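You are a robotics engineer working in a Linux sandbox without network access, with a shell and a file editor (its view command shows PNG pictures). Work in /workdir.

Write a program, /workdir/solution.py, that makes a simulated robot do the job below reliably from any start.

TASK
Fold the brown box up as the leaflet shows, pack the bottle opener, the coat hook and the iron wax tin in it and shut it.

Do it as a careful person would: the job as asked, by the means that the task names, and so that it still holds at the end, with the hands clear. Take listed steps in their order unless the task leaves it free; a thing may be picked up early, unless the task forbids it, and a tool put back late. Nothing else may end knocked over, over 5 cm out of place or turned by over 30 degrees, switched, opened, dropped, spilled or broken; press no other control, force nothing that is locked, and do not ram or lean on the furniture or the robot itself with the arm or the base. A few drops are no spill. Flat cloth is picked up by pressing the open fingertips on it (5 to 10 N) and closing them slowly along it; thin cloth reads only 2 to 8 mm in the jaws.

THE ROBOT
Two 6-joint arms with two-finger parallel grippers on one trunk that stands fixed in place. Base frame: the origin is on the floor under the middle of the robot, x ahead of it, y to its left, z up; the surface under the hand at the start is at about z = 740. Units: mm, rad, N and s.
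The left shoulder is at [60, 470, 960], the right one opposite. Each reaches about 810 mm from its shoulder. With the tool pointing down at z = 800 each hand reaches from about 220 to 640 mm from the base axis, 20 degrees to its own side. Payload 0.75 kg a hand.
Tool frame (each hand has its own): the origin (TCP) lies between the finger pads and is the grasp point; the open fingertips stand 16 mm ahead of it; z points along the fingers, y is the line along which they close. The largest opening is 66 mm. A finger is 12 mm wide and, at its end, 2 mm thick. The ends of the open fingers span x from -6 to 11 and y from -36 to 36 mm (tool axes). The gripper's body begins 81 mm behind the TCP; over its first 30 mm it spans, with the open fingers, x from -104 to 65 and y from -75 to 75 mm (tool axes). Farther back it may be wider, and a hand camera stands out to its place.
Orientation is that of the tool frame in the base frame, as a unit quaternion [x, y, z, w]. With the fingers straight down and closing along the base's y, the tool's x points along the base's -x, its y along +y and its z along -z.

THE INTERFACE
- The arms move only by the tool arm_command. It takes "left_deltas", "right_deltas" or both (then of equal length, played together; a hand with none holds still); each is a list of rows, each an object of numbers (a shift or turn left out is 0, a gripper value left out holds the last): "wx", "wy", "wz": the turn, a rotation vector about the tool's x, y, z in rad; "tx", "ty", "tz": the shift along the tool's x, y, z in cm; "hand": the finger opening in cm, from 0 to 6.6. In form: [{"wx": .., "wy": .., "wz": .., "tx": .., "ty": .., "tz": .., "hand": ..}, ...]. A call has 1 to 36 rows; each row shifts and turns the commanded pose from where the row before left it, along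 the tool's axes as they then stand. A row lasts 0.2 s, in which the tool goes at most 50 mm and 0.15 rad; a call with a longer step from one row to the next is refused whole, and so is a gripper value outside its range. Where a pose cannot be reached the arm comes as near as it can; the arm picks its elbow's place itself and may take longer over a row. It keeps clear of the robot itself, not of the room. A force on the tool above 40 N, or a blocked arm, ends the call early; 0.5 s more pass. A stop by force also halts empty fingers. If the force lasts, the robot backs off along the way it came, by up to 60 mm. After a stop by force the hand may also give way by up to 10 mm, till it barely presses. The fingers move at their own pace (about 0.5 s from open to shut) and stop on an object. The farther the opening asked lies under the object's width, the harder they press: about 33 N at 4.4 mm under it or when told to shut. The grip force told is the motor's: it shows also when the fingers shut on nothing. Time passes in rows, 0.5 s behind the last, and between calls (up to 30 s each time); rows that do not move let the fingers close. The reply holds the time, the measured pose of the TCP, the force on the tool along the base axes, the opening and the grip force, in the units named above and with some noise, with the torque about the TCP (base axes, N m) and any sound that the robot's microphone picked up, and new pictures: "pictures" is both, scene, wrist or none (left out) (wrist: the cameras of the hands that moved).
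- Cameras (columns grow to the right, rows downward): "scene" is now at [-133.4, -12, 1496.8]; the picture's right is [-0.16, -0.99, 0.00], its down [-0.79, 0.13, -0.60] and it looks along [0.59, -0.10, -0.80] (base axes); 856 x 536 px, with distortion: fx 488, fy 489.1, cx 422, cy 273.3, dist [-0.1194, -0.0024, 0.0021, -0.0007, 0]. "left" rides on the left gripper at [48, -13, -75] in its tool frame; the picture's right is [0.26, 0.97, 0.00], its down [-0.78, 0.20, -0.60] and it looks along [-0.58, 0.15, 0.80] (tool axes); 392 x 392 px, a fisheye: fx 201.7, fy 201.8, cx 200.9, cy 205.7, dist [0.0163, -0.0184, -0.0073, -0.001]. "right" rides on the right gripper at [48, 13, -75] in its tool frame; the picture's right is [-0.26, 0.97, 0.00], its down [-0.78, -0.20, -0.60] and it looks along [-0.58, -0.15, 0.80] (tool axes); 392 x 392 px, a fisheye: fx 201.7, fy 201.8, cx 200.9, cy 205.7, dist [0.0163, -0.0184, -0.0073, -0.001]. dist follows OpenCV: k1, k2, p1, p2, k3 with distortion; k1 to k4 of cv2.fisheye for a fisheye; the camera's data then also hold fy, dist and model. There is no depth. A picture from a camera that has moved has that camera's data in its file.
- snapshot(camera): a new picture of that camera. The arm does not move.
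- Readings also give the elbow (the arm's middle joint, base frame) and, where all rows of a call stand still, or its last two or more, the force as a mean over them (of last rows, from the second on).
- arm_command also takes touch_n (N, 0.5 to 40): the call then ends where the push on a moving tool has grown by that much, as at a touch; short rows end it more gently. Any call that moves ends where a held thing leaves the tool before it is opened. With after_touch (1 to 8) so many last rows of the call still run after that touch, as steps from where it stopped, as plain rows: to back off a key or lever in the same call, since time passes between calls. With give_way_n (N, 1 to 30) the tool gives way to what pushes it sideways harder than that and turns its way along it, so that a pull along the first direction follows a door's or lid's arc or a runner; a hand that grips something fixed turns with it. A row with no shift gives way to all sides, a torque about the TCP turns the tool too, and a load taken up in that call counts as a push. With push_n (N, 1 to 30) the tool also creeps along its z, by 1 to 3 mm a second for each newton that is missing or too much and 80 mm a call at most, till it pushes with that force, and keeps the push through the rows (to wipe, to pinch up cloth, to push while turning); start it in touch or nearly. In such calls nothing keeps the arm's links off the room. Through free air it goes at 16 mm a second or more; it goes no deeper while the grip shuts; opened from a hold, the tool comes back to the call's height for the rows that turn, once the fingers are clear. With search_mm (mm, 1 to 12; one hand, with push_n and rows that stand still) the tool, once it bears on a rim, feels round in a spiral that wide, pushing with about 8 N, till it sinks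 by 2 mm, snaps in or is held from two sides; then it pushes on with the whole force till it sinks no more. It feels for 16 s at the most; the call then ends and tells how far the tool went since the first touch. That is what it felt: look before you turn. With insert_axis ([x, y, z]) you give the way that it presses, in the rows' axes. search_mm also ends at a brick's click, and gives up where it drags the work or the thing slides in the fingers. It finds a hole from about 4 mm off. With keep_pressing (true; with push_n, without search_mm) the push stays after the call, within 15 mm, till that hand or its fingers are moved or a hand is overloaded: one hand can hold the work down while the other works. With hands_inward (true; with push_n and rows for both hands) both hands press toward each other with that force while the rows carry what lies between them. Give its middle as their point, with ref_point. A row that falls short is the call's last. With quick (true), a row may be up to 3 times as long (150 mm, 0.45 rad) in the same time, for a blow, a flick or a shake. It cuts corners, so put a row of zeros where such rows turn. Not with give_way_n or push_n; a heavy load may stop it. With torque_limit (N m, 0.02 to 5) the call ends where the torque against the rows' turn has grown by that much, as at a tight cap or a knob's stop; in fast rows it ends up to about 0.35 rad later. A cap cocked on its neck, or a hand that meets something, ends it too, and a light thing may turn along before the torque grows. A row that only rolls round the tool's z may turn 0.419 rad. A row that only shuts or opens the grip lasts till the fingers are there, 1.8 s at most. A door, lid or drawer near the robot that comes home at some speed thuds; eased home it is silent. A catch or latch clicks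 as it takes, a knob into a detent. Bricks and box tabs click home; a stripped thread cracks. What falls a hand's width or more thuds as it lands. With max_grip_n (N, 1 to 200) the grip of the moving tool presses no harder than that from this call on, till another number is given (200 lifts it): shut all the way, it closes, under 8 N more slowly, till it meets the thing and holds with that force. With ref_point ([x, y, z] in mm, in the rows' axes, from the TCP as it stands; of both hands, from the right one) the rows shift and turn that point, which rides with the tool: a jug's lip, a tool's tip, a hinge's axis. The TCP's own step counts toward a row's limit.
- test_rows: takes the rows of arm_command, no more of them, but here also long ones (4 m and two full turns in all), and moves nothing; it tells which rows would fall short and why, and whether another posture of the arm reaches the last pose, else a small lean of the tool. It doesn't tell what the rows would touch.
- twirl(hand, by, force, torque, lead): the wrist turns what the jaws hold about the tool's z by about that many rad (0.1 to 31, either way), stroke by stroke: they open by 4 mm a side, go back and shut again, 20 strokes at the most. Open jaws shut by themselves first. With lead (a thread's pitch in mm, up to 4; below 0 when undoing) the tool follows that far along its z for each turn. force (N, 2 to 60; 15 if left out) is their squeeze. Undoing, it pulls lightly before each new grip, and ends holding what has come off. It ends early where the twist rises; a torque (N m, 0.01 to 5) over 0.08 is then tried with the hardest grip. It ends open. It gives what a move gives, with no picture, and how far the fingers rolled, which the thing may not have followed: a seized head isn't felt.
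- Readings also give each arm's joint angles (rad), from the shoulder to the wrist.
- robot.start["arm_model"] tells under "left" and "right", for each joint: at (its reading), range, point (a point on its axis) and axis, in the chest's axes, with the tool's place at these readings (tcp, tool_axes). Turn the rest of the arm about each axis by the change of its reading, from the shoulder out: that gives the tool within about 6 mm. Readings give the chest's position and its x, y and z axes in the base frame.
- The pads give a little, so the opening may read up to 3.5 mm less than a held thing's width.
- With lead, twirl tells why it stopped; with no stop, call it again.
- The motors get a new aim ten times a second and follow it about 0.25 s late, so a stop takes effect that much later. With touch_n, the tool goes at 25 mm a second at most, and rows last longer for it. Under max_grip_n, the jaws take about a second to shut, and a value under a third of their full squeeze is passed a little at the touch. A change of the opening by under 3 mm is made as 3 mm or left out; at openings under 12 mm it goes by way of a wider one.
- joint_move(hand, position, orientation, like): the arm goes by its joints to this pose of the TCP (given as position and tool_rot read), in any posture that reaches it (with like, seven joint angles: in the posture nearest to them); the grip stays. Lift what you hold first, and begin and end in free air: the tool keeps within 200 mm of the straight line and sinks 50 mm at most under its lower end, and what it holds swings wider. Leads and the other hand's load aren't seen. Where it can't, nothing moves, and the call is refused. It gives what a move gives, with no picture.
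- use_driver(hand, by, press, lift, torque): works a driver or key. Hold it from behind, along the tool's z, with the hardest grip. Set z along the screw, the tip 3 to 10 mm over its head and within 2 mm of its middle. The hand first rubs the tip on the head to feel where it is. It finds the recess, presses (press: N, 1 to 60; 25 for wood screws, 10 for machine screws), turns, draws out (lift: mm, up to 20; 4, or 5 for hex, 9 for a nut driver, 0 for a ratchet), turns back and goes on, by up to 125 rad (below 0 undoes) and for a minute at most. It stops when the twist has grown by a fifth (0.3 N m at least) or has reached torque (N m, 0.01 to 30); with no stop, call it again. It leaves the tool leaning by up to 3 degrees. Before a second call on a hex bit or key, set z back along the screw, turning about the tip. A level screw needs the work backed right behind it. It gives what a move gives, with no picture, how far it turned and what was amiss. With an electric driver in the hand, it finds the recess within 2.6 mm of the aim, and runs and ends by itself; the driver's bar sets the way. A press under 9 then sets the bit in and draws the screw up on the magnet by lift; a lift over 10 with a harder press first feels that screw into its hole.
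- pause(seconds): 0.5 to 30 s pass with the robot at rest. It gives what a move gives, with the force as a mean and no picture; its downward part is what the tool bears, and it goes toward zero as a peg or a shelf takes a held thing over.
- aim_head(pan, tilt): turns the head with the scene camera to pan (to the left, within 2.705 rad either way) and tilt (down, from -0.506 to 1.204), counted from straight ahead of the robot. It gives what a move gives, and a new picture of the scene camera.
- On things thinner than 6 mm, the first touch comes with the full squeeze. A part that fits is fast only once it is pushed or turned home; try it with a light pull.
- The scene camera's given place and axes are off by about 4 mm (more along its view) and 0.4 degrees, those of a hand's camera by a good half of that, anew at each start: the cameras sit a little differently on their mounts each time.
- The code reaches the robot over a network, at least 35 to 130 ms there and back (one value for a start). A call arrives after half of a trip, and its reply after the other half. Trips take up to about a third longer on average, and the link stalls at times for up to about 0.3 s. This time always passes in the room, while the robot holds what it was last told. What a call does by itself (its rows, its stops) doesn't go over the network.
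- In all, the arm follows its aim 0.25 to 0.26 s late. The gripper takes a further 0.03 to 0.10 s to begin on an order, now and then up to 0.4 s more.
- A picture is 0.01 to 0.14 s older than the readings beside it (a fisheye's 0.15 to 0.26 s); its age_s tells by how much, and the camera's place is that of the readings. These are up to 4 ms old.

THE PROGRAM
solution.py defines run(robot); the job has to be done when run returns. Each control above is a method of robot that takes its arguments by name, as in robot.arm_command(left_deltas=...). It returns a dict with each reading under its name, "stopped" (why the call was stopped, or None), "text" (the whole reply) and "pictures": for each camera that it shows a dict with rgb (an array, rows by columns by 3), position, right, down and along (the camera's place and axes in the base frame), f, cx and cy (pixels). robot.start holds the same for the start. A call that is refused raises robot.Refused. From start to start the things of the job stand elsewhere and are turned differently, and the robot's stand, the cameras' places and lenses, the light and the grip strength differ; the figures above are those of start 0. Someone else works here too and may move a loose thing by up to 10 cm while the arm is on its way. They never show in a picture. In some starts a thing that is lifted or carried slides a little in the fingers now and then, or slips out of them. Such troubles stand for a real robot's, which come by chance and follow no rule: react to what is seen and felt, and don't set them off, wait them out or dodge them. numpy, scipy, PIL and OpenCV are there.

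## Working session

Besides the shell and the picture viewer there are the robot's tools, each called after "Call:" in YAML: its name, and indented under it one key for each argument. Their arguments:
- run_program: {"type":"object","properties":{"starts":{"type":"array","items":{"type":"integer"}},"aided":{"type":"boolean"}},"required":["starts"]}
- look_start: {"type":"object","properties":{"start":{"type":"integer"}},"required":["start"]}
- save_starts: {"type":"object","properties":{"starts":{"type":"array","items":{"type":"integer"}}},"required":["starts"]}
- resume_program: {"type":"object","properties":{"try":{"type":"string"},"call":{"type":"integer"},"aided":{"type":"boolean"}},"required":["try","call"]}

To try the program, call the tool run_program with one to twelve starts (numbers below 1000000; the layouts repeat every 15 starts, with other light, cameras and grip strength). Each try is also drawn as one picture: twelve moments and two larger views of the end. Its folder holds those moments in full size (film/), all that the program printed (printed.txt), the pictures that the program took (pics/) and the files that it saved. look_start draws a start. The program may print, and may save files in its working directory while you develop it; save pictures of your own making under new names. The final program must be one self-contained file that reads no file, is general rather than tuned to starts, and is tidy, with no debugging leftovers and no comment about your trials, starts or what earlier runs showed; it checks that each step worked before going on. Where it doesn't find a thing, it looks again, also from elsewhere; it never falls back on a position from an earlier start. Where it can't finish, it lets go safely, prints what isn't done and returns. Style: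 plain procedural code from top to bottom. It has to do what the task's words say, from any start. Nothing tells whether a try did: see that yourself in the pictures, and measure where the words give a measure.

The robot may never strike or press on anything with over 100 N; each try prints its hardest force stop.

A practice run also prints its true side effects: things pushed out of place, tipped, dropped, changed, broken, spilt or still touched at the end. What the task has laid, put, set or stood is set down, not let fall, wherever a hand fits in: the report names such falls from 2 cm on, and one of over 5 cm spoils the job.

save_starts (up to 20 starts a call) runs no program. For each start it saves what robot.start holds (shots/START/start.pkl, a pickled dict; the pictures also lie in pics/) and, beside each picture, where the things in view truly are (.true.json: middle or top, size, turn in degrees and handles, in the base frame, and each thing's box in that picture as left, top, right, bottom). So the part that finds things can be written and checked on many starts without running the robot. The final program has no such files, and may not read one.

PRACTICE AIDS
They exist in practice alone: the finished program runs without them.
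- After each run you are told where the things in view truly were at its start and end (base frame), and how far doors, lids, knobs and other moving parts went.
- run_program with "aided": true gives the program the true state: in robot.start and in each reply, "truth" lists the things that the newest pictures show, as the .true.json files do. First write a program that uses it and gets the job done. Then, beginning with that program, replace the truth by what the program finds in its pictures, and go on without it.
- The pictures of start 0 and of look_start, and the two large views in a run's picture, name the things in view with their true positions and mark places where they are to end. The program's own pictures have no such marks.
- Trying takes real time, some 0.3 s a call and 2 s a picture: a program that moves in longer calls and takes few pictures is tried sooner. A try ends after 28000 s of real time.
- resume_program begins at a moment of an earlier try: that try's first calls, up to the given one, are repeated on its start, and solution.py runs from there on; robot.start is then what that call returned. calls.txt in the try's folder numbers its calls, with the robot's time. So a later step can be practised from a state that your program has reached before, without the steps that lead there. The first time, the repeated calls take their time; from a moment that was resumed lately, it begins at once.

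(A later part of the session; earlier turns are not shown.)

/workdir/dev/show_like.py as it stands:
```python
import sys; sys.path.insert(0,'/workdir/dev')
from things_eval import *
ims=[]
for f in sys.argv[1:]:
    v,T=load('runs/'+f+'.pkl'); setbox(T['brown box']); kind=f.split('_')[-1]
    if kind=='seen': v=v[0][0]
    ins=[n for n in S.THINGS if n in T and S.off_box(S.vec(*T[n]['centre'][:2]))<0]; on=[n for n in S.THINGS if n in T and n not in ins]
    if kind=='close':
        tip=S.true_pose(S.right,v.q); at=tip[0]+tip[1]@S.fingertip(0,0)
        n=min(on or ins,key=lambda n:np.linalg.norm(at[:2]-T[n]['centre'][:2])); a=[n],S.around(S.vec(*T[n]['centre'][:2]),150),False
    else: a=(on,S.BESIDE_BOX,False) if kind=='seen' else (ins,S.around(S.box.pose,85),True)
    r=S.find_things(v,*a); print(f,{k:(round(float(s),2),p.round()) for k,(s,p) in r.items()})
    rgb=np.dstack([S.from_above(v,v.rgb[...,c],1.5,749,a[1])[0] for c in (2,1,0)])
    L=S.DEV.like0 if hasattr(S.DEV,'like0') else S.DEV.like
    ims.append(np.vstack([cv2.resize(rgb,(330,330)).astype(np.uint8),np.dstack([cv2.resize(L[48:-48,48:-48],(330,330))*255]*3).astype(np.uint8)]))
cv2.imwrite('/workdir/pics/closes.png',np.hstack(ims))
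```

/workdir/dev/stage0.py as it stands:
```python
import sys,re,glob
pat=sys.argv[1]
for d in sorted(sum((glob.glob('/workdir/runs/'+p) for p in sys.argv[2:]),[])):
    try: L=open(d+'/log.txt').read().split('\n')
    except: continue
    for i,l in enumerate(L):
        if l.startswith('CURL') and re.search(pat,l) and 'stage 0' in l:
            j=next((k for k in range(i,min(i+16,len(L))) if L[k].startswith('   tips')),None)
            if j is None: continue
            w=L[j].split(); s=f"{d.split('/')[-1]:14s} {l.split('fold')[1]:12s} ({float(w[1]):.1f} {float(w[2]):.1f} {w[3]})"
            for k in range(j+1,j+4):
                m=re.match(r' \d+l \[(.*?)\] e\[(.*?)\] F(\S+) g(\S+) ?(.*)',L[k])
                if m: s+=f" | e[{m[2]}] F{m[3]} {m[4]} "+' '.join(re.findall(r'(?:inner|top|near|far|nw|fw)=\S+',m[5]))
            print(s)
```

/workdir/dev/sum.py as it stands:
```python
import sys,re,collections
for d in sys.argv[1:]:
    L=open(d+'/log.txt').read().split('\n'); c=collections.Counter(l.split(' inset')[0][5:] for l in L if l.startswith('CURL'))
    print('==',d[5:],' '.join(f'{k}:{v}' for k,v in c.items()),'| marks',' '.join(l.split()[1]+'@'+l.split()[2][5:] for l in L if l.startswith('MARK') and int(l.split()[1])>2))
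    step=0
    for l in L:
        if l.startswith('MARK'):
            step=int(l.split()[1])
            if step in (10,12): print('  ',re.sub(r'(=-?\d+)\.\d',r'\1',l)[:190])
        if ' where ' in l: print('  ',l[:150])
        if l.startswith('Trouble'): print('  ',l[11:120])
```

Call:
run_program:
  starts: [1017,1046,2000,2001,2002,2003,2004,2007]
  aided: true

```text
start 1017: the program ran to its end; ended at 1298 s after 703 calls; force stops 0; side effects: none; picture: runs/086_start1017/film.png
truly, at the start (base frame, mm): brown box middle [431.0, 54.0, 741.0], turned 4.0 degrees; bottle opener middle [628.0, -167.0, 748.0], turned 15.0 degrees; brown box inside top [431.0, 56.0, 743.0], turned 4.0 degrees; coat hook middle [582.0, -328.0, 749.0], turned -23.0 degrees; iron wax tin middle [488.0, -208.0, 749.0], turned 119.0 degrees; brown box left side middle [315.0, 45.0, 741.0], turned to 0.0 degrees (shut 90.0, open 0.0); brown box left back ear middle [307.0, 146.0, 741.0], turned to 0.0 degrees (shut 90.0, open 0.0); brown box left front ear middle [323.0, -57.0, 741.0], turned to -0.0 degrees (shut 90.0, open 0.0); brown box back wall middle [423.0, 155.0, 741.0], turned to -0.0 degrees (shut 90.0, open 0.0); brown box front wall middle [439.0, -47.0, 741.0], turned to -0.0 degrees (shut 90.0, open 0.0); brown box wall top middle [441.0, -75.0, 741.0], turned to -0.0 degrees (shut 90.0, open 0.0); brown box inner wall middle [443.0, -102.0, 741.0], turned to -0.0 degrees (shut 90.0, open 0.0); brown box left lid wing middle [310.0, 246.0, 741.0], turned to 0.0 degrees (shut 90.0, open 0.0); brown box right side middle [547.0, 63.0, 741.0], turned to 0.0 degrees (shut 90.0, open 0.0); brown box lid middle [416.0, 251.0, 741.0], turned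 to 0.0 degrees (shut 90.0, open 0.0); brown box right back ear middle [539.0, 164.0, 741.0], turned to 0.0 degrees (shut 90.0, open 0.0)
truly, at the end (base frame, mm): brown box middle [345.0, 44.0, 741.0], turned -1.0 degrees; brown box inside top [345.0, 45.0, 743.0], turned -1.0 degrees; iron wax tin middle [344.0, 26.0, 752.0], turned -150.0 degrees; brown box back wall middle [345.0, 121.0, 766.0], turned to 87.7 degrees (shut 90.0, open 0.0); brown box left back ear middle [281.0, 117.0, 766.0], turned to 90.9 degrees (shut 90.0, open 0.0); brown box right back ear middle [409.0, 116.0, 766.0], turned to 91.0 degrees (shut 90.0, open 0.0); brown box lid middle [345.0, 51.0, 788.0], turned to 94.4 degrees (shut 90.0, open 0.0); brown box wall top middle [344.0, -30.0, 791.0], turned to 84.0 degrees (shut 90.0, open 0.0); brown box left lid wing middle [258.0, 49.0, 769.0], turned to 89.9 degrees (shut 90.0, open 0.0); brown box left side middle [253.0, 45.0, 766.0], turned to 89.6 degrees (shut 90.0, open 0.0); brown box right lid wing middle [431.0, 47.0, 769.0], turned to 91.2 degrees (shut 90.0, open 0.0); brown box front wall middle [344.0, -33.0, 766.0], turned to 89.4 degrees (shut 90.0, open 0.0); brown box inner wall middle [344.0, -26.0, 767.0], turned to 95.1 degrees (shut 90.0, open 0.0); brown box right side middle [436.0, 43.0, 766.0], turned to 89.7 degrees (shut 90.0, open 0.0); scrap tray middle [477.0, -730.0, 752.0], turned -90.0 degrees; brown box lid flap middle [344.0, -22.0, 765.0], turned to 85.4 degrees (shut 90.0, open 0.0)
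truly, parts that move: brown box left side turns from 90 (shut) to 0 (open) degrees: 0 at the start, 0 to 146.8 on the way, 89.6 at the end; brown box left back ear turns from 90 (shut) to 0 (open) degrees: 0 at the start, -27.9 to 158.1 on the way, 90.9 at the end; brown box left front ear turns from 90 (shut) to 0 (open) degrees: -0 at the start, -27.9 to 147.7 on the way, 89.6 at the end; brown box back wall turns from 90 (shut) to 0 (open) degrees: -0 at the start, -0.9 to 90.6 on the way, 87.7 at the end; brown box front wall turns from 90 (shut) to 0 (open) degrees: -0 at the start, -2.3 to 90.6 on the way, 89.4 at the end; brown box wall top turns from 90 (shut) to 0 (open) degrees: -0 at the start, -0.2 to 98.3 on the way, 84 at the end; brown box inner wall turns from 90 (shut) to 0 (open) degrees: -0 at the start, -1.2 to 110.6 on the way, 95.1 at the end; brown box left lid wing turns from 90 (shut) to 0 (open) degrees: 0 at the start, 0 to 154.6 on the way, 89.9 at the end
The box is folded, packed and shut.

start 1046: the program ran to its end; ended at 1401 s after 765 calls; force stops 0; side effects: none; picture: runs/086_start1046/film.png
truly, at the start (base frame, mm): brown box middle [424.0, 92.0, 741.0], turned -15.0 degrees; bottle opener middle [414.0, -218.0, 748.0], turned 165.0 degrees; brown box inside top [424.0, 93.0, 743.0], turned -15.0 degrees; coat hook middle [531.0, -126.0, 749.0], turned 5.0 degrees; iron wax tin middle [593.0, -215.0, 749.0], turned 67.0 degrees; brown box left side middle [312.0, 123.0, 741.0], turned to 0.0 degrees (shut 90.0, open 0.0); brown box left front ear middle [284.0, 24.0, 741.0], turned to -0.0 degrees (shut 90.0, open 0.0); brown box front wall middle [397.0, -6.0, 741.0], turned to -0.0 degrees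 (shut 90.0, open 0.0); brown box left back ear middle [339.0, 220.0, 741.0], turned to 0.0 degrees (shut 90.0, open 0.0); brown box wall top middle [389.0, -33.0, 741.0], turned to -0.0 degrees (shut 90.0, open 0.0); brown box back wall middle [451.0, 189.0, 741.0], turned to -0.0 degrees (shut 90.0, open 0.0); brown box inner wall middle [382.0, -59.0, 741.0], turned to 0.0 degrees (shut 90.0, open 0.0); brown box right side middle [536.0, 61.0, 741.0], turned to 0.0 degrees (shut 90.0, open 0.0); brown box right front ear middle [508.0, -38.0, 741.0], turned to -0.0 degrees (shut 90.0, open 0.0); brown box left lid wing middle [375.0, 313.0, 741.0], turned to 0.0 degrees (shut 90.0, open 0.0); brown box right back ear middle [562.0, 158.0, 741.0], turned to 0.0 degrees (shut 90.0, open 0.0)
truly, at the end (base frame, mm): brown box middle [341.0, 42.0, 741.0], turned 0.0 degrees; bottle opener middle [292.0, 46.0, 751.0], turned 91.0 degrees; brown box inside top [341.0, 44.0, 743.0], turned 0.0 degrees; scrap tray middle [427.0, -630.0, 752.0], turned -90.0 degrees; brown box back wall middle [340.0, 119.0, 766.0], turned to 88.5 degrees (shut 90.0, open 0.0); brown box left back ear middle [276.0, 115.0, 766.0], turned to 89.5 degrees (shut 90.0, open 0.0); brown box right back ear middle [404.0, 115.0, 766.0], turned to 90.9 degrees (shut 90.0, open 0.0); brown box lid middle [341.0, 48.0, 787.0], turned to 94.2 degrees (shut 90.0, open 0.0); brown box wall top middle [341.0, -32.0, 791.0], turned to 81.0 degrees (shut 90.0, open 0.0); brown box left lid wing middle [253.0, 45.0, 768.0], turned to 89.2 degrees (shut 90.0, open 0.0); brown box front wall middle [341.0, -35.0, 766.0], turned to 89.5 degrees (shut 90.0, open 0.0); brown box right lid wing middle [428.0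, 47.0, 768.0], turned to 90.6 degrees (shut 90.0, open 0.0); brown box left side middle [249.0, 41.0, 766.0], turned to 89.6 degrees (shut 90.0, open 0.0); brown box inner wall middle [341.0, -28.0, 767.0], turned to 98.0 degrees (shut 90.0, open 0.0); brown box right side middle [432.0, 43.0, 766.0], turned to 89.7 degrees (shut 90.0, open 0.0); brown box lid flap middle [341.0, -24.0, 764.0], turned to 85.7 degrees (shut 90.0, open 0.0)
truly, parts that move: brown box left side turns from 90 (shut) to 0 (open) degrees: 0 at the start, 0 to 143.9 on the way, 89.6 at the end; brown box left front ear turns from 90 (shut) to 0 (open) degrees: -0 at the start, -17.2 to 148.2 on the way, 89.6 at the end; brown box front wall turns from 90 (shut) to 0 (open) degrees: -0 at the start, -2.9 to 90.7 on the way, 89.5 at the end; brown box left back ear turns from 90 (shut) to 0 (open) degrees: 0 at the start, -17.5 to 158.7 on the way, 89.5 at the end; brown box wall top turns from 90 (shut) to 0 (open) degrees: -0 at the start, -0.2 to 98.2 on the way, 81 at the end; brown box back wall turns from 90 (shut) to 0 (open) degrees: -0 at the start, -0.9 to 90.6 on the way, 88.5 at the end; brown box inner wall turns from 90 (shut) to 0 (open) degrees: 0 at the start, -1 to 109.2 on the way, 98 at the end; brown box right side turns from 90 (shut) to 0 (open) degrees: 0 at the start, 0 to 146.9 on the way, 89.7 at the end
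The box is folded, packed and shut.

start 2000: the program ran to its end; ended at 1205 s after 638 calls; force stops 0; side effects: none; picture: runs/086_start2000/film.png
truly, at the start (base frame, mm): brown box middle [367.0, 11.0, 741.0], turned -18.0 degrees; bottle opener middle [563.0, -195.0, 748.0], turned -20.0 degrees; brown box inside top [367.0, 13.0, 743.0], turned -18.0 degrees; coat hook middle [404.0, -214.0, 749.0], turned 166.0 degrees; iron wax tin middle [265.0, -255.0, 749.0], turned 66.0 degrees; brown box back wall middle [399.0, 107.0, 741.0], turned to -0.0 degrees (shut 90.0, open 0.0); brown box left side middle [256.0, 48.0, 741.0], turned to 0.0 degrees (shut 90.0, open 0.0); brown box left back ear middle [288.0, 143.0, 741.0], turned to 0.0 degrees (shut 90.0, open 0.0); brown box front wall middle [334.0, -85.0, 741.0], turned to -0.0 degrees (shut 90.0, open 0.0); brown box right side middle [477.0, -26.0, 741.0], turned to 0.0 degrees (shut 90.0, open 0.0); brown box left front ear middle [224.0, -49.0, 741.0], turned to -0.0 degrees (shut 90.0, open 0.0); brown box right back ear middle [508.0, 70.0, 741.0], turned to 0.0 degrees (shut 90.0, open 0.0); brown box wall top middle [326.0, -111.0, 741.0], turned to -0.0 degrees (shut 90.0, open 0.0); brown box lid middle [429.0, 198.0, 741.0], turned to 0.0 degrees (shut 90.0, open 0.0); brown box left lid wing middle [330.0, 235.0, 741.0], turned to 0.0 degrees (shut 90.0, open 0.0); brown box inner wall middle [317.0, -137.0, 741.0], turned to -0.0 degrees (shut 90.0, open 0.0)
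truly, at the end (base frame, mm): brown box middle [343.0, 39.0, 741.0], turned -1.0 degrees; bottle opener middle [295.0, 42.0, 751.0], turned 90.0 degrees; brown box inside top [343.0, 41.0, 743.0], turned -1.0 degrees; coat hook middle [369.0, 41.0, 752.0], turned -90.0 degrees; iron wax tin middle [343.0, 21.0, 752.0], turned 97.0 degrees; brown box back wall middle [344.0, 117.0, 766.0], turned to 87.8 degrees (shut 90.0, open 0.0); brown box left back ear middle [280.0, 113.0, 766.0], turned to 91.5 degrees (shut 90.0, open 0.0); brown box right back ear middle [408.0, 110.0, 766.0], turned to 91.5 degrees (shut 90.0, open 0.0); brown box lid middle [343.0, 46.0, 789.0], turned to 93.8 degrees (shut 90.0, open 0.0); brown box wall top middle [342.0, -34.0, 791.0], turned to 80.8 degrees (shut 90.0, open 0.0); brown box left lid wing middle [256.0, 45.0, 770.0], turned to 89.3 degrees (shut 90.0, open 0.0); brown box front wall middle [342.0, -38.0, 766.0], turned to 89.5 degrees (shut 90.0, open 0.0); brown box left side middle [251.0, 41.0, 766.0], turned to 89.8 degrees (shut 90.0, open 0.0); brown box inner wall middle [342.0, -31.0, 767.0], turned to 98.3 degrees (shut 90.0, open 0.0); brown box right lid wing middle [430.0, 42.0, 770.0], turned to 91.8 degrees (shut 90.0, open 0.0); brown box lid flap middle [342.0, -26.0, 766.0], turned to 86.0 degrees (shut 90.0, open 0.0)
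truly, parts that move: brown box back wall turns from 90 (shut) to 0 (open) degrees: -0 at the start, -1 to 90.7 on the way, 87.8 at the end; brown box left side turns from 90 (shut) to 0 (open) degrees: 0 at the start, 0 to 144.4 on the way, 89.8 at the end; brown box left back ear turns from 90 (shut) to 0 (open) degrees: 0 at the start, -18.8 to 158.9 on the way, 91.5 at the end; brown box front wall turns from 90 (shut) to 0 (open) degrees: -0 at the start, -2.8 to 90.6 on the way, 89.5 at the end; brown box right side turns from 90 (shut) to 0 (open) degrees: 0 at the start, 0 to 146.2 on the way, 89.7 at the end; brown box left front ear turns from 90 (shut) to 0 (open) degrees: -0 at the start, -18.5 to 146.9 on the way, 89.6 at the end; brown box right back ear turns from 90 (shut) to 0 (open) degrees: 0 at the start, -23.7 to 156.3 on the way, 91.5 at the end; brown box wall top turns from 90 (shut) to 0 (open) degrees: -0 at the start, -0.2 to 98.4 on the way, 80.8 at the end
The box is folded, packed and shut.

start 2001: the program ran to its end; ended at 1209 s after 669 calls; force stops 0; side effects: none; picture: runs/086_start2001/film.png
truly, at the start (base frame, mm): brown box middle [399.0, 69.0, 741.0], turned 5.0 degrees; bottle opener middle [433.0, -167.0, 748.0], turned 175.0 degrees; brown box inside top [398.0, 71.0, 743.0], turned 5.0 degrees; coat hook middle [636.0, -250.0, 749.0], turned 56.0 degrees; iron wax tin middle [413.0, -251.0, 749.0], turned -52.0 degrees; brown box left side middle [283.0, 59.0, 741.0], turned to 0.0 degrees (shut 90.0, open 0.0); brown box front wall middle [407.0, -32.0, 741.0], turned to -0.0 degrees (shut 90.0, open 0.0); brown box left front ear middle [292.0, -43.0, 741.0], turned to -0.0 degrees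 (shut 90.0, open 0.0); brown box back wall middle [390.0, 170.0, 741.0], turned to -0.0 degrees (shut 90.0, open 0.0); brown box left back ear middle [274.0, 159.0, 741.0], turned to 0.0 degrees (shut 90.0, open 0.0); brown box wall top middle [410.0, -60.0, 741.0], turned to -0.0 degrees (shut 90.0, open 0.0); brown box inner wall middle [412.0, -87.0, 741.0], turned to -0.0 degrees (shut 90.0, open 0.0); brown box right side middle [514.0, 79.0, 741.0], turned to 0.0 degrees (shut 90.0, open 0.0); brown box right front ear middle [523.0, -23.0, 741.0], turned to -0.0 degrees (shut 90.0, open 0.0); brown box right back ear middle [506.0, 179.0, 741.0], turned to 0.0 degrees (shut 90.0, open 0.0); brown box lid middle [382.0, 265.0, 741.0], turned to 0.0 degrees (shut 90.0, open 0.0)
truly, at the end (base frame, mm): brown box middle [347.0, 42.0, 741.0], turned 0.0 degrees; bottle opener middle [298.0, 44.0, 751.0], turned 89.0 degrees; brown box inside top [347.0, 44.0, 743.0], turned 0.0 degrees; iron wax tin middle [348.0, 23.0, 752.0], turned 38.0 degrees; brown box back wall middle [348.0, 120.0, 766.0], turned to 87.6 degrees (shut 90.0, open 0.0); brown box left back ear middle [284.0, 116.0, 766.0], turned to 89.4 degrees (shut 90.0, open 0.0); brown box right back ear middle [412.0, 115.0, 766.0], turned to 89.4 degrees (shut 90.0, open 0.0); brown box lid middle [347.0, 49.0, 788.0], turned to 94.4 degrees (shut 90.0, open 0.0); brown box wall top middle [347.0, -31.0, 791.0], turned to 82.1 degrees (shut 90.0, open 0.0); brown box left lid wing middle [260.0, 47.0, 769.0], turned to 90.1 degrees (shut 90.0, open 0.0); brown box front wall middle [347.0, -35.0, 766.0], turned to 89.5 degrees (shut 90.0, open 0.0); brown box inner wall middle [347.0, -27.0,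 767.0], turned to 97.0 degrees (shut 90.0, open 0.0); brown box left side middle [256.0, 43.0, 766.0], turned to 89.6 degrees (shut 90.0, open 0.0); brown box right lid wing middle [434.0, 46.0, 769.0], turned to 90.4 degrees (shut 90.0, open 0.0); brown box lid flap middle [347.0, -23.0, 765.0], turned to 85.3 degrees (shut 90.0, open 0.0); brown box right side middle [439.0, 42.0, 766.0], turned to 89.7 degrees (shut 90.0, open 0.0)
truly, parts that move: brown box left side turns from 90 (shut) to 0 (open) degrees: 0 at the start, 0 to 145.8 on the way, 89.6 at the end; brown box front wall turns from 90 (shut) to 0 (open) degrees: -0 at the start, -1.4 to 90.7 on the way, 89.5 at the end; brown box left front ear turns from 90 (shut) to 0 (open) degrees: -0 at the start, -21.9 to 147.5 on the way, 89.6 at the end; brown box back wall turns from 90 (shut) to 0 (open) degrees: -0 at the start, -0.7 to 90.6 on the way, 87.6 at the end; brown box left back ear turns from 90 (shut) to 0 (open) degrees: 0 at the start, -22.2 to 158.2 on the way, 89.4 at the end; brown box wall top turns from 90 (shut) to 0 (open) degrees: -0 at the start, -0.2 to 98.3 on the way, 82.1 at the end; brown box inner wall turns from 90 (shut) to 0 (open) degrees: -0 at the start, -0.9 to 108.4 on the way, 97 at the end; brown box right side turns from 90 (shut) to 0 (open) degrees: 0 at the start, 0 to 143.7 on the way, 89.7 at the end
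The box is folded, packed and shut.

start 2002: the program ran to its end; ended at 1471 s after 792 calls; force stops 0; side effects: none; picture: runs/086_start2002/film.png
truly, at the start (base frame, mm): brown box middle [323.0, 109.0, 741.0], turned 2.0 degrees; bottle opener middle [255.0, -104.0, 748.0], turned 165.0 degrees; brown box inside top [323.0, 111.0, 743.0], turned 2.0 degrees; coat hook middle [462.0, -233.0, 749.0], turned 172.0 degrees; iron wax tin middle [338.0, -226.0, 749.0], turned -113.0 degrees; brown box back wall middle [320.0, 211.0, 741.0], turned to -0.0 degrees (shut 90.0, open 0.0); brown box right side middle [439.0, 113.0, 741.0], turned to 0.0 degrees (shut 90.0, open 0.0); brown box front wall middle [326.0, 8.0, 741.0], turned to -0.0 degrees (shut 90.0, open 0.0); brown box left side middle [207.0, 106.0, 741.0], turned to 0.0 degrees (shut 90.0, open 0.0); brown box right back ear middle [436.0, 214.0, 741.0], turned to 0.0 degrees (shut 90.0, open 0.0); brown box wall top middle [327.0, -20.0, 741.0], turned to -0.0 degrees (shut 90.0, open 0.0); brown box left back ear middle [204.0, 206.0, 741.0], turned to 0.0 degrees (shut 90.0, open 0.0); brown box right front ear middle [442.0, 11.0, 741.0], turned to -0.0 degrees (shut 90.0, open 0.0); brown box inner wall middle [328.0, -47.0, 741.0], turned to -0.0 degrees (shut 90.0, open 0.0); brown box left front ear middle [211.0, 3.0, 741.0], turned to -0.0 degrees (shut 90.0, open 0.0); brown box lid middle [317.0, 306.0, 741.0], turned to 0.0 degrees (shut 90.0, open 0.0)
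truly, at the end (base frame, mm): brown box middle [346.0, 42.0, 741.0], turned -1.0 degrees; bottle opener middle [297.0, 44.0, 751.0], turned 90.0 degrees; brown box inside top [346.0, 44.0, 743.0], turned -1.0 degrees; coat hook middle [376.0, 43.0, 752.0], turned -90.0 degrees; iron wax tin middle [346.0, 23.0, 752.0], turned -23.0 degrees; brown box back wall middle [347.0, 119.0, 766.0], turned to 87.8 degrees (shut 90.0, open 0.0); brown box left back ear middle [282.0, 115.0, 766.0], turned to 91.8 degrees (shut 90.0, open 0.0); brown box right back ear middle [411.0, 114.0, 766.0], turned to 91.8 degrees (shut 90.0, open 0.0); scrap tray middle [377.0, -680.0, 752.0], turned -90.0 degrees; brown box lid middle [346.0, 49.0, 788.0], turned to 94.2 degrees (shut 90.0, open 0.0); brown box wall top middle [345.0, -32.0, 791.0], turned to 80.5 degrees (shut 90.0, open 0.0); brown box left lid wing middle [259.0, 47.0, 769.0], turned to 89.7 degrees (shut 90.0, open 0.0); brown box front wall middle [345.0, -35.0, 766.0], turned to 89.5 degrees (shut 90.0, open 0.0); brown box right lid wing middle [433.0, 45.0, 769.0], turned to 90.4 degrees (shut 90.0, open 0.0); brown box left side middle [254.0, 43.0, 766.0], turned to 89.8 degrees (shut 90.0, open 0.0); brown box inner wall middle [345.0, -28.0, 768.0], turned to 98.6 degrees (shut 90.0, open 0.0)
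truly, parts that move: brown box back wall turns from 90 (shut) to 0 (open) degrees: -0 at the start, -0.8 to 90.7 on the way, 87.8 at the end; brown box right side turns from 90 (shut) to 0 (open) degrees: 0 at the start, 0 to 145.5 on the way, 89.8 at the end; brown box front wall turns from 90 (shut) to 0 (open) degrees: -0 at the start, -0.9 to 90.6 on the way, 89.5 at the end; brown box left side turns from 90 (shut) to 0 (open) degrees: 0 at the start, 0 to 146.4 on the way, 89.8 at the end; brown box right back ear turns from 90 (shut) to 0 (open) degrees: 0 at the start, -25.8 to 157.7 on the way, 91.8 at the end; brown box wall top turns from 90 (shut) to 0 (open) degrees: -0 at the start, -0.2 to 98.1 on the way, 80.5 at the end; brown box left back ear turns from 90 (shut) to 0 (open) degrees: 0 at the start, -23.9 to 158.6 on the way, 91.8 at the end; brown box right front ear turns from 90 (shut) to 0 (open) degrees: -0 at the start, -25.9 to 146.7 on the way, 89.6 at the end
The box is folded, packed and shut.

start 2003: the program ran to its end; ended at 1288 s after 717 calls; force stops 0; side effects: none; picture: runs/086_start2003/film.png
truly, at the start (base frame, mm): brown box middle [441.0, 164.0, 741.0], turned 0.0 degrees; bottle opener middle [375.0, -138.0, 748.0], turned 12.0 degrees; brown box inside top [441.0, 166.0, 743.0], turned 0.0 degrees; coat hook middle [643.0, -240.0, 749.0], turned 4.0 degrees; iron wax tin middle [375.0, -242.0, 749.0], turned -61.0 degrees; brown box left side middle [325.0, 164.0, 741.0], turned to 0.0 degrees (shut 90.0, open 0.0); brown box left front ear middle [326.0, 61.0, 741.0], turned to -0.0 degrees (shut 90.0, open 0.0); brown box left back ear middle [325.0, 264.0, 741.0], turned to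 0.0 degrees (shut 90.0, open 0.0); brown box front wall middle [442.0, 63.0, 741.0], turned to -0.0 degrees (shut 90.0, open 0.0); brown box back wall middle [441.0, 266.0, 741.0], turned to -0.0 degrees (shut 90.0, open 0.0); brown box wall top middle [442.0, 35.0, 741.0], turned to -0.0 degrees (shut 90.0, open 0.0); brown box inner wall middle [442.0, 8.0, 741.0], turned to -0.0 degrees (shut 90.0, open 0.0); brown box left lid wing middle [334.0, 364.0, 741.0], turned to 0.0 degrees (shut 90.0, open 0.0); brown box lid middle [440.0, 362.0, 741.0], turned to 0.0 degrees (shut 90.0, open 0.0); brown box right side middle [557.0, 165.0, 741.0], turned to 0.0 degrees (shut 90.0, open 0.0); brown box right front ear middle [558.0, 63.0, 741.0], turned to -0.0 degrees (shut 90.0, open 0.0)
truly, at the end (base frame, mm): brown box middle [343.0, 44.0, 741.0], turned 1.0 degrees; bottle opener middle [293.0, 47.0, 751.0], turned 91.0 degrees; brown box inside top [343.0, 46.0, 743.0], turned 1.0 degrees; iron wax tin middle [341.0, 26.0, 752.0], turned 29.0 degrees; brown box back wall middle [342.0, 121.0, 766.0], turned to 87.8 degrees (shut 90.0, open 0.0); brown box left back ear middle [278.0, 116.0, 766.0], turned to 91.2 degrees (shut 90.0, open 0.0); scrap tray middle [477.0, -630.0, 752.0], turned -90.0 degrees; brown box right back ear middle [406.0, 117.0, 766.0], turned to 91.3 degrees (shut 90.0, open 0.0); brown box lid middle [342.0, 51.0, 788.0], turned to 94.3 degrees (shut 90.0, open 0.0); brown box wall top middle [343.0, -30.0, 791.0], turned to 82.5 degrees (shut 90.0, open 0.0); brown box left lid wing middle [255.0, 47.0, 769.0], turned to 89.5 degrees (shut 90.0, open 0.0); brown box right lid wing middle [429.0, 49.0, 769.0], turned to 90.7 degrees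 (shut 90.0, open 0.0); brown box front wall middle [343.0, -33.0, 766.0], turned to 89.5 degrees (shut 90.0, open 0.0); brown box left side middle [251.0, 43.0, 766.0], turned to 89.7 degrees (shut 90.0, open 0.0); leaflet middle [730.0, 311.0, 873.0], turned -91.0 degrees; brown box right side middle [434.0, 45.0, 766.0], turned to 89.7 degrees (shut 90.0, open 0.0)
truly, parts that move: brown box left side turns from 90 (shut) to 0 (open) degrees: 0 at the start, 0 to 146.7 on the way, 89.7 at the end; brown box left front ear turns from 90 (shut) to 0 (open) degrees: -0 at the start, -24.5 to 148.2 on the way, 89.6 at the end; brown box left back ear turns from 90 (shut) to 0 (open) degrees: 0 at the start, -24.9 to 157.1 on the way, 91.2 at the end; brown box front wall turns from 90 (shut) to 0 (open) degrees: -0 at the start, -1.3 to 90.5 on the way, 89.5 at the end; brown box back wall turns from 90 (shut) to 0 (open) degrees: -0 at the start, -0.7 to 90.7 on the way, 87.8 at the end; brown box wall top turns from 90 (shut) to 0 (open) degrees: -0 at the start, -0.2 to 98.4 on the way, 82.5 at the end; brown box inner wall turns from 90 (shut) to 0 (open) degrees: -0 at the start, -0.9 to 108.9 on the way, 96.6 at the end; brown box left lid wing turns from 90 (shut) to 0 (open) degrees: 0 at the start, 0 to 152.8 on the way, 89.5 at the end
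The box is folded, packed and shut.

start 2004: the program ran to its end; ended at 1340 s after 745 calls; force stops 0; side effects: none; picture: runs/086_start2004/film.png
truly, at the start (base frame, mm): brown box middle [410.0, 57.0, 741.0], turned 7.0 degrees; bottle opener middle [505.0, -203.0, 748.0], turned -104.0 degrees; brown box inside top [410.0, 58.0, 743.0], turned 7.0 degrees; coat hook middle [374.0, -240.0, 749.0], turned 39.0 degrees; iron wax tin middle [659.0, -203.0, 749.0], turned 107.0 degrees; brown box left side middle [295.0, 43.0, 741.0], turned to 0.0 degrees (shut 90.0, open 0.0); brown box left back ear middle [283.0, 143.0, 741.0], turned to 0.0 degrees (shut 90.0, open 0.0); brown box left front ear middle [308.0, -59.0, 741.0], turned to -0.0 degrees (shut 90.0, open 0.0); brown box back wall middle [398.0, 157.0, 741.0], turned to -0.0 degrees (shut 90.0, open 0.0); brown box inner wall middle [429.0, -99.0, 741.0], turned to -0.0 degrees (shut 90.0, open 0.0); brown box left lid wing middle [281.0, 243.0, 741.0], turned to 0.0 degrees (shut 90.0, open 0.0); brown box front wall middle [423.0, -44.0, 741.0], turned to -0.0 degrees (shut 90.0, open 0.0); brown box wall top middle [426.0, -72.0, 741.0], turned to -0.0 degrees (shut 90.0, open 0.0); brown box lid middle [387.0, 253.0, 741.0], turned to 0.0 degrees (shut 90.0, open 0.0); brown box right side middle [526.0, 71.0, 741.0], turned to 0.0 degrees (shut 90.0, open 0.0); brown box right back ear middle [513.0, 171.0, 741.0], turned to 0.0 degrees (shut 90.0, open 0.0)
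truly, at the end (base frame, mm): brown box middle [337.0, 37.0, 741.0], turned -1.0 degrees; bottle opener middle [287.0, 39.0, 751.0], turned 89.0 degrees; brown box inside top [337.0, 38.0, 743.0], turned -1.0 degrees; coat hook middle [362.0, 41.0, 752.0], turned -90.0 degrees; brown box back wall middle [338.0, 114.0, 766.0], turned to 87.8 degrees (shut 90.0, open 0.0); brown box left back ear middle [274.0, 110.0, 766.0], turned to 91.4 degrees (shut 90.0, open 0.0); brown box right back ear middle [402.0, 108.0, 766.0], turned to 91.5 degrees (shut 90.0, open 0.0); brown box lid middle [337.0, 44.0, 788.0], turned to 94.2 degrees (shut 90.0, open 0.0); brown box wall top middle [336.0, -37.0, 791.0], turned to 81.2 degrees (shut 90.0, open 0.0); brown box left lid wing middle [250.0, 42.0, 769.0], turned to 90.5 degrees (shut 90.0, open 0.0); brown box front wall middle [336.0, -40.0, 766.0], turned to 89.5 degrees (shut 90.0, open 0.0); brown box right lid wing middle [423.0, 40.0, 769.0], turned to 92.2 degrees (shut 90.0, open 0.0); brown box left side middle [245.0, 38.0, 766.0], turned to 89.7 degrees (shut 90.0, open 0.0); brown box inner wall middle [336.0, -33.0, 767.0], turned to 97.9 degrees (shut 90.0, open 0.0); scrap tray middle [477.0, -730.0, 752.0], turned -90.0 degrees; brown box right side middle [429.0, 36.0, 766.0], turned to 89.7 degrees (shut 90.0, open 0.0)
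truly, parts that move: brown box left side turns from 90 (shut) to 0 (open) degrees: 0 at the start, 0 to 146.6 on the way, 89.7 at the end; brown box left back ear turns from 90 (shut) to 0 (open) degrees: 0 at the start, -27.9 to 158.7 on the way, 91.4 at the end; brown box left front ear turns from 90 (shut) to 0 (open) degrees: -0 at the start, -27.9 to 147.6 on the way, 89.6 at the end; brown box back wall turns from 90 (shut) to 0 (open) degrees: -0 at the start, -1 to 90.6 on the way, 87.8 at the end; brown box inner wall turns from 90 (shut) to 0 (open) degrees: -0 at the start, -1.4 to 108 on the way, 97.9 at the end; brown box left lid wing turns from 90 (shut) to 0 (open) degrees: 0 at the start, 0 to 154.9 on the way, 90.5 at the end; brown box front wall turns from 90 (shut) to 0 (open) degrees: -0 at the start, -1.2 to 90.7 on the way, 89.5 at the end; brown box wall top turns from 90 (shut) to 0 (open) degrees: -0 at the start, -0.2 to 98.4 on the way, 81.2 at the end
The box is folded, packed and shut.

start 2007: the program ran to its end; ended at 1293 s after 699 calls; force stops 0; side effects: none; picture: runs/086_start2007/film.png
truly, at the start (base frame, mm): brown box middle [431.0, 54.0, 741.0], turned 4.0 degrees; bottle opener middle [628.0, -167.0, 748.0], turned 15.0 degrees; brown box inside top [431.0, 56.0, 743.0], turned 4.0 degrees; coat hook middle [582.0, -328.0, 749.0], turned -23.0 degrees; iron wax tin middle [488.0, -208.0, 749.0], turned 119.0 degrees; brown box left side middle [315.0, 45.0, 741.0], turned to 0.0 degrees (shut 90.0, open 0.0); brown box left back ear middle [307.0, 146.0, 741.0], turned to 0.0 degrees (shut 90.0, open 0.0); brown box back wall middle [423.0, 155.0, 741.0], turned to -0.0 degrees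 (shut 90.0, open 0.0); brown box left front ear middle [323.0, -57.0, 741.0], turned to -0.0 degrees (shut 90.0, open 0.0); brown box left lid wing middle [310.0, 246.0, 741.0], turned to 0.0 degrees (shut 90.0, open 0.0); brown box front wall middle [439.0, -47.0, 741.0], turned to -0.0 degrees (shut 90.0, open 0.0); brown box lid middle [416.0, 251.0, 741.0], turned to 0.0 degrees (shut 90.0, open 0.0); brown box wall top middle [441.0, -75.0, 741.0], turned to -0.0 degrees (shut 90.0, open 0.0); brown box right side middle [547.0, 63.0, 741.0], turned to 0.0 degrees (shut 90.0, open 0.0); brown box right back ear middle [539.0, 164.0, 741.0], turned to 0.0 degrees (shut 90.0, open 0.0); brown box inner wall middle [443.0, -102.0, 741.0], turned to -0.0 degrees (shut 90.0, open 0.0)
truly, at the end (base frame, mm): brown box middle [347.0, 41.0, 741.0], turned 0.0 degrees; brown box inside top [347.0, 43.0, 743.0], turned 0.0 degrees; coat hook middle [373.0, 48.0, 752.0], turned -89.0 degrees; iron wax tin middle [346.0, 22.0, 752.0], turned -150.0 degrees; brown box back wall middle [347.0, 119.0, 766.0], turned to 87.6 degrees (shut 90.0, open 0.0); brown box left back ear middle [283.0, 115.0, 766.0], turned to 89.8 degrees (shut 90.0, open 0.0); brown box right back ear middle [411.0, 114.0, 766.0], turned to 89.9 degrees (shut 90.0, open 0.0); brown box lid middle [347.0, 49.0, 787.0], turned to 95.0 degrees (shut 90.0, open 0.0); brown box wall top middle [346.0, -32.0, 791.0], turned to 82.2 degrees (shut 90.0, open 0.0); brown box left lid wing middle [260.0, 47.0, 768.0], turned to 89.9 degrees (shut 90.0, open 0.0); brown box front wall middle [346.0, -35.0, 766.0], turned to 89.5 degrees (shut 90.0, open 0.0); brown box left side middle [255.0, 42.0, 766.0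], turned to 89.7 degrees (shut 90.0, open 0.0); brown box right lid wing middle [433.0, 46.0, 768.0], turned to 91.8 degrees (shut 90.0, open 0.0); brown box inner wall middle [346.0, -28.0, 767.0], turned to 96.9 degrees (shut 90.0, open 0.0); scrap tray middle [477.0, -730.0, 752.0], turned -90.0 degrees; brown box right side middle [438.0, 41.0, 766.0], turned to 89.7 degrees (shut 90.0, open 0.0)
truly, parts that move: brown box left side turns from 90 (shut) to 0 (open) degrees: 0 at the start, 0 to 146.4 on the way, 89.7 at the end; brown box left back ear turns from 90 (shut) to 0 (open) degrees: 0 at the start, -23.9 to 158.1 on the way, 89.8 at the end; brown box back wall turns from 90 (shut) to 0 (open) degrees: -0 at the start, -0.9 to 90.6 on the way, 87.6 at the end; brown box left front ear turns from 90 (shut) to 0 (open) degrees: -0 at the start, -23.6 to 148.1 on the way, 89.6 at the end; brown box left lid wing turns from 90 (shut) to 0 (open) degrees: 0 at the start, 0 to 155 on the way, 89.9 at the end; brown box front wall turns from 90 (shut) to 0 (open) degrees: -0 at the start, -1.7 to 90.5 on the way, 89.5 at the end; brown box lid turns from 90 (shut) to 0 (open) degrees: 0 at the start, -0.7 to 95 on the way, 95 at the end; brown box wall top turns from 90 (shut) to 0 (open) degrees: -0 at the start, -0.2 to 98.3 on the way, 82.2 at the end
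The box is folded, packed and shut.
```

```bash
cd /workdir; cp -r src src_086; python3 dev/sum.py runs/086_start* | cut -c1-260 | head -80
```

```text
== 086_start1017 near:3 far:4 top:1 near wing:2 far wing:3 | marks 3@83 4@242 5@297 6@349 7@396 8@506 9@537 10@560 11@663 12@703
   MARK 10 call=560 t=1064 box=363,87,0/-1/0 back=39 front=89 inner=95 nbe=93 nfe=89 nw=90 near=89 flap=57 fbe=92 ffe=89 fw=91 far=89 top=83
   MARK 12 call=703 t=1298 box=345,44,0/-1/0 back=87 front=89 inner=95 nbe=90 nfe=89 nw=89 near=89 lid=94 flap=85 fbe=91 ffe=89 fw=91 far=89 top=84
== 086_start1046 near:3 far:5 top:1 near wing:3 far wing:3 | marks 3@83 4@268 5@323 6@375 7@423 8@551 9@582 10@605 11@725 12@765
   MARK 10 call=605 t=1152 box=359,87,0/0/0 back=38 front=89 inner=98 nbe=93 nfe=89 nw=89 near=88 flap=58 fbe=93 ffe=89 fw=91 far=89 top=80
   MARK 12 call=765 t=1401 box=341,42,0/0/0 back=88 front=89 inner=98 nbe=89 nfe=89 nw=89 near=89 lid=94 flap=85 fbe=90 ffe=89 fw=90 far=89 top=81
== 086_start2000 near:3 far:3 top:1 near wing:2 far wing:2 | marks 3@84 4@214 5@269 6@321 7@372 8@462 9@493 10@516 11@598 12@638
   MARK 10 call=516 t=996 box=361,88,0/-1/0 back=39 front=89 inner=98 nbe=93 nfe=89 nw=89 near=88 flap=58 fbe=92 ffe=89 fw=91 far=88 top=80
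   MARK 12 call=638 t=1204 box=343,39,0/-1/0 back=87 front=89 inner=98 nbe=91 nfe=89 nw=89 near=89 lid=93 flap=86 fbe=91 ffe=89 fw=91 far=89 top=80
== 086_start2001 near:3 far:3 top:1 near wing:2 far wing:2 | marks 3@85 4@220 5@275 6@328 7@377 8@473 9@504 10@527 11@629 12@669
   MARK 10 call=527 t=986 box=367,90,0/-1/0 back=40 front=89 inner=97 nbe=93 nfe=89 nw=90 near=89 flap=58 fbe=91 ffe=89 fw=90 far=88 top=81
   MARK 12 call=669 t=1209 box=347,42,0/0/0 back=87 front=89 inner=97 nbe=89 nfe=89 nw=90 near=89 lid=94 flap=85 fbe=89 ffe=89 fw=90 far=89 top=82
== 086_start2002 near:4 far:5 top:2 near wing:5 far wing:4 | marks 3@83 4@264 5@319 6@390 7@440 8@614 9@645 10@668 11@752 12@792
   MARK 10 call=668 t=1267 box=365,87,0/-1/0 back=40 front=89 inner=98 nbe=93 nfe=89 nw=89 near=88 flap=58 fbe=92 ffe=89 fw=90 far=88 top=80
   MARK 12 call=792 t=1470 box=346,42,0/-1/0 back=87 front=89 inner=98 nbe=91 nfe=89 nw=89 near=89 lid=94 flap=85 fbe=91 ffe=89 fw=90 far=89 top=80
== 086_start2003 near:3 far:5 top:1 near wing:2 far wing:3 | marks 3@85 4@254 5@309 6@361 7@407 8@520 9@551 10@574 11@677 12@717
   MARK 10 call=574 t=1060 box=362,92,0/0/0 back=39 front=89 inner=96 nbe=92 nfe=89 nw=89 near=88 flap=58 fbe=92 ffe=89 fw=90 far=88 top=82
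   MARK 12 call=717 t=1288 box=343,44,0/1/0 back=87 front=89 inner=96 nbe=91 nfe=89 nw=89 near=89 lid=94 flap=85 fbe=91 ffe=89 fw=90 far=89 top=82
== 086_start2004 near:3 far:4 top:2 near wing:2 far wing:5 | marks 3@84 4@244 5@299 6@368 7@413 8@569 9@600 10@623 11@705 12@745
   MARK 10 call=623 t=1148 box=358,83,0/-1/0 back=39 front=89 inner=98 nbe=93 nfe=89 nw=90 near=89 flap=58 fbe=92 ffe=89 fw=92 far=88 top=81
   MARK 12 call=745 t=1340 box=337,37,0/-1/0 back=87 front=89 inner=97 nbe=91 nfe=89 nw=90 near=89 lid=94 flap=85 fbe=91 ffe=89 fw=92 far=89 top=81
== 086_start2007 near:3 far:4 top:1 near wing:2 far wing:3 | marks 3@84 4@254 5@309 6@361 7@408 8@522 9@553 10@576 11@659 12@699
   MARK 10 call=576 t=1079 box=364,88,0/-1/0 back=39 front=89 inner=97 nbe=93 nfe=89 nw=89 near=88 flap=58 fbe=92 ffe=89 fw=92 far=88 top=81
   MARK 12 call=699 t=1293 box=347,41,0/0/0 back=87 front=89 inner=96 nbe=89 nfe=89 nw=89 near=89 lid=95 flap=84 fbe=89 ffe=89 fw=91 far=89 top=82
```

```bash
cd /workdir; python3 dev/stage0.py 'far' '086_*' | grep -v " [12][0-9] lean" | cut -c1-180; grep -h "inside\|left over" runs/086_start*/log.txt | cut -c1-100
```

```text
086_start1017   -0 lean 0   (2.1 -0.8 -3.2/1.28) | e[2 -1 -0] F22 62.2/9  | e[4 -1 -0] F16 61.9/9 far=2.5 | e[-2 2 -5] F23 51.0/0 far=11.8
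086_start1017   1 lean 0    (1.8 -0.8 -2.8/0.45) | e[1 -1 -1] F25 60.8/9  | e[4 -0 -0] F15 60.8/9 fw=4.2 | e[-1 3 -6] F20 44.8/0 fw=23.8
086_start1046   0 lean 0    (2.8 -0.4 -3.6/1.45) | e[4 -2 0] F23 59.8/9  | e[4 -1 0] F16 59.7/10 far=2.8 | e[-2 3 -3] F29 52.3/0 far=5.1
086_start1046   5 lean 0    (2.4 -0.5 -3.2/0.88) | e[2 -0 -0] F23 62.1/9  | e[3 -0 0] F14 61.9/8 far=7.7 | e[-1 3 -3] F22 52.2/0 far=60.4
086_start1046   1 lean 0    (2.0 -0.8 -3.6/0.38) | e[2 -1 -0] F24 61.8/9  | e[4 -1 -0] F15 61.4/9 fw=3.3 | e[-3 2 -6] F24 45.8/0 fw=5.5
086_start1046   7 lean 0    (2.4 -0.6 -3.6/1.09) | e[4 -1 -0] F23 59.0/9  | e[4 -0 -0] F14 58.9/9 fw=8.3 | e[-1 2 -5] F20 44.6/0 fw=58.1
086_start2000   -0 lean 0   (2.9 0.1 -3.2/1.13) | e[1 -1 0] F24 62.7/9  | e[3 -1 1] F17 62.5/10 far=3.5 | e[-2 2 -3] F26 52.8/0 far=56.0
086_start2000   0 lean 0    (2.7 -0.0 -2.8/0.93) | e[2 -0 -0] F24 61.8/9  | e[4 -0 0] F16 61.8/9 fw=3.7 | e[-2 1 -5] F20 47.1/3 fw=64.6
086_start2001   0 lean 0    (2.9 0.2 -3.2/1.33) | e[3 -0 0] F21 61.2/9  | e[4 -1 0] F15 61.2/9 far=2.5 | e[-1 1 -3] F24 54.3/0 far=19.9
086_start2001   2 lean 0    (2.3 -0.2 -2.8/1.01) | e[2 -0 -0] F24 61.6/10  | e[3 -0 0] F16 61.6/8 fw=3.7 | e[-1 0 -5] F19 46.7/1 fw=63.3
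086_start2002   0 lean 0    (1.8 -1.3 -3.2/0.84) | e[1 -0 -1] F24 61.5/9  | e[3 -0 -1] F15 61.5/9 far=2.8 | e[-2 2 -4] F24 51.3/0 far=8.7
086_start2002   8 lean 0    (2.0 -1.2 -3.2/0.77) | e[1 -2 -1] F23 60.0/9  | e[4 -2 -0] F14 59.7/9 far=11.5 | e[-2 1 -3] F26 51.9/0 far=64.5
086_start2002   -0 lean 0   (1.7 -1.2 -3.2/0.60) | e[1 -1 -1] F24 60.3/9  | e[3 -1 -0] F13 60.3/9 fw=3.7 | e[-2 1 -6] F20 45.2/0 fw=13.0
086_start2003   0 lean 0    (3.3 0.8 -2.8/0.49) | e[2 0 0] F27 62.2/9  | e[3 1 1] F18 62.2/8 far=2.9 | e[-2 3 -3] F26 51.0/0 far=5.5
086_start2003   6 lean 0    (3.1 0.6 -3.2/0.61) | e[2 -2 1] F26 60.5/9  | e[4 -2 1] F16 60.5/8 far=7.9 | e[-1 1 -2] F26 52.4/0 far=61.5
086_start2003   1 lean 0    (2.8 0.2 -2.8/0.54) | e[1 -1 0] F22 60.5/9  | e[4 -1 0] F15 60.5/9 fw=3.4 | e[-4 2 -5] F23 45.6/0 fw=5.8
086_start2003   7 lean 0    (3.0 0.5 -2.8/0.75) | e[3 1 0] F24 60.5/10  | e[4 1 0] F16 60.2/10 fw=8.7 | e[-2 2 -5] F25 44.5/0 fw=63.5
086_start2004   1 lean 0    (2.6 0.0 -3.2/0.74) | e[2 -3 0] F24 61.6/9  | e[4 -3 0] F17 61.2/10 far=2.8 | e[-2 0 -4] F23 50.3/0 far=1.8
086_start2004   1 lean 0    (2.2 -0.4 -3.2/0.87) | e[1 -2 -0] F24 62.8/9  | e[2 -2 0] F15 62.8/10 far=4.4 | e[-3 1 -4] F21 50.7/0 far=15.0
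086_start2004   1 lean 0    (2.1 -0.5 -3.2/0.55) | e[1 -2 -0] F25 61.6/9  | e[3 -2 -0] F15 61.6/9 fw=3.3 | e[-2 -0 -6] F20 44.1/0 fw=0.2
086_start2004   -0 lean 0   (2.0 -0.5 -3.2/0.54) | e[2 -3 -0] F22 61.6/9  | e[4 -3 0] F14 61.2/9 fw=3.7 | e[-2 -0 -5] F22 47.2/0 fw=1.1
086_start2004   1 lean 0    (2.2 -0.3 -3.2/0.85) | e[2 -3 -0] F24 61.6/9  | e[4 -2 0] F16 61.2/9 fw=4.9 | e[-0 2 -6] F19 44.1/0 fw=23.0
086_start2007   -0 lean 0   (2.3 -0.3 -3.2/1.01) | e[2 -0 -0] F22 61.1/9  | e[4 0 -0] F16 61.1/9 far=2.5 | e[-2 4 -4] F24 51.0/0 far=13.7
086_start2007   -0 lean 0   (2.1 -0.7 -2.8/0.83) | e[1 1 -1] F25 61.1/9  | e[3 0 -0] F14 60.9/9 fw=3.8 | e[-6 2 -6] F26 44.3/0 fw=13.5
#594 inside 0.86 [298.2  46.2  91. ] [299.7  47.9  90.4] 
#637 inside 0.86 [374.5  48.9 270.5] [376.5  48.2 -89.5] 
#660 inside 0.78 [347.5  23.4 158.5] [348.6  25.9  90.5] 
#663 left over bott 0.21 coat 0.17 iron 0.14 
#638 inside 0.89 [295.2  43.6  91. ] [296.6  44.9  90.9] 
#681 inside 0.84 [371.9  42.6 272. ] [372.4  45.  -89.3] 
#699 inside 0.13 [417.2 -30.9  48. ] [344.9  22.7  90.8] 
#722 inside 0.85 [339.2  20.1 296. ] [344.9  22.7  90.9] box=341,43,0/0/0
#725 left over bott 0.43 coat 0.31 iron 0.28 
#549 inside 0.85 [296.1  42.2  91. ] [297.6  45.5  90.3] box=343,43,0/0/0
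#572 inside 0.84 [370.2  42.8 270.5] [373.7  44.8 -90. ] 
#595 inside 0.85 [343.2  18.9  34. ] [345.8  22.9  90.1] 
#598 left over bott 0.58 coat 0.28 iron 0.26 
#560 inside 0.89 [296.3  43.1  89.5] [297.8  47.   89.5] 
#603 inside 0.85 [374.   44.7 272. ] [375.9  45.3 -89.7] box=347,45,0/0/0
#626 inside 0.86 [346.1  19.6  40. ] [348.7  23.6  90.3] 
#629 left over coat 0.23 bott 0.20 iron 0.16 
#701 inside 0.90 [295.7  44.   91. ] [298.6  47.   90.7] 
#725 inside 0.83 [374.9  44.2 270.5] [373.9  46.3 -89.8] 
#749 inside 0.78 [343.5  18.6  56. ] [346.1  24.1  90.3] box=346,44,0/0/0
#752 left over bott 0.44 coat 0.34 iron 0.30 
#608 inside 0.90 [295.9  46.7  91. ] [297.3  48.2  90.7] box=343,47,0/1/0
#651 inside 0.84 [372.2  46.2 272. ] [372.6  48.8 -89. ] 
#674 inside 0.73 [340.8  23.7   0. ] [345.1  26.2  90.9] 
#677 left over bott 0.48 coat 0.33 iron 0.37 
#656 inside 0.86 [293.8  43.   89.5] [293.8  46.7  89.7] 
#679 inside 0.81 [369.2  45.1 270.5] [371.2  45.7 -89.9] 
#702 inside 0.86 [342.2  27.1 184. ] [343.3  23.6  90. ] 
#705 left over coat 0.31 bott 0.19 iron 0.14 
#610 inside 0.89 [298.1  46.9  89.5] [299.6  47.4  89.9] 
#633 inside 0.79 [375.9  55.  272. ] [376.3  46.8 -89.5] box=347,43,0/0/0
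#656 inside 0.86 [345.1  20.5 296. ] [349.4  24.5  90.7] 
#659 left over coat 0.26 bott 0.21 iron 0.13 
```

```bash
cd /workdir; grep -A14 "#681 inside" runs/086_start1046/log.txt | cut -c1-160; python3 dev/show_like.py 086_start2000/0598_seen 086_start2003/0677_seen 086_start1046/0725_seen; grep -h "left over" runs/08*/log.txt | awk '{print $5}' | sort | tail -8
```

```text
#681 inside 0.84 [371.9  42.6 272. ] [372.4  45.  -89.3] 
#684 seen 301 0.011 0.89 [341.7  40.6   0.8] back:38.6 
#685 found iron 0.81 [ 602. -217.  154.] 
#688 close 0.91 [ 594.5 -214.    56. ] 
#693 gripped 0.0 
#699 inside 0.13 [417.2 -30.9  48. ] [344.9  22.7  90.8] 
#702 seen 304 0.011 0.89 [341.7  40.6   0.9] back:38.7 
#703 found iron 0.84 [ 537.5 -175.   160. ] 
#706 close 0.90 [ 531.5 -173.5   80. ] 
#711 gripped 46.7 
#716 set 46.6 [-3.1 -2.6 -1.9] 
#722 inside 0.85 [339.2  20.1 296. ] [344.9  22.7  90.9] box=341,43,0/0/0
#725 seen 286 0.010 0.88 [341.9  40.8   0.8] 
#725 left over bott 0.43 coat 0.31 iron 0.28 
MARK 11 call=725 t=1330 
086_start2000/0598_seen {}
086_start2003/0677_seen {}
086_start1046/0725_seen {}
0.43
0.43
0.44
0.46
0.46
0.48
0.52
0.58
```

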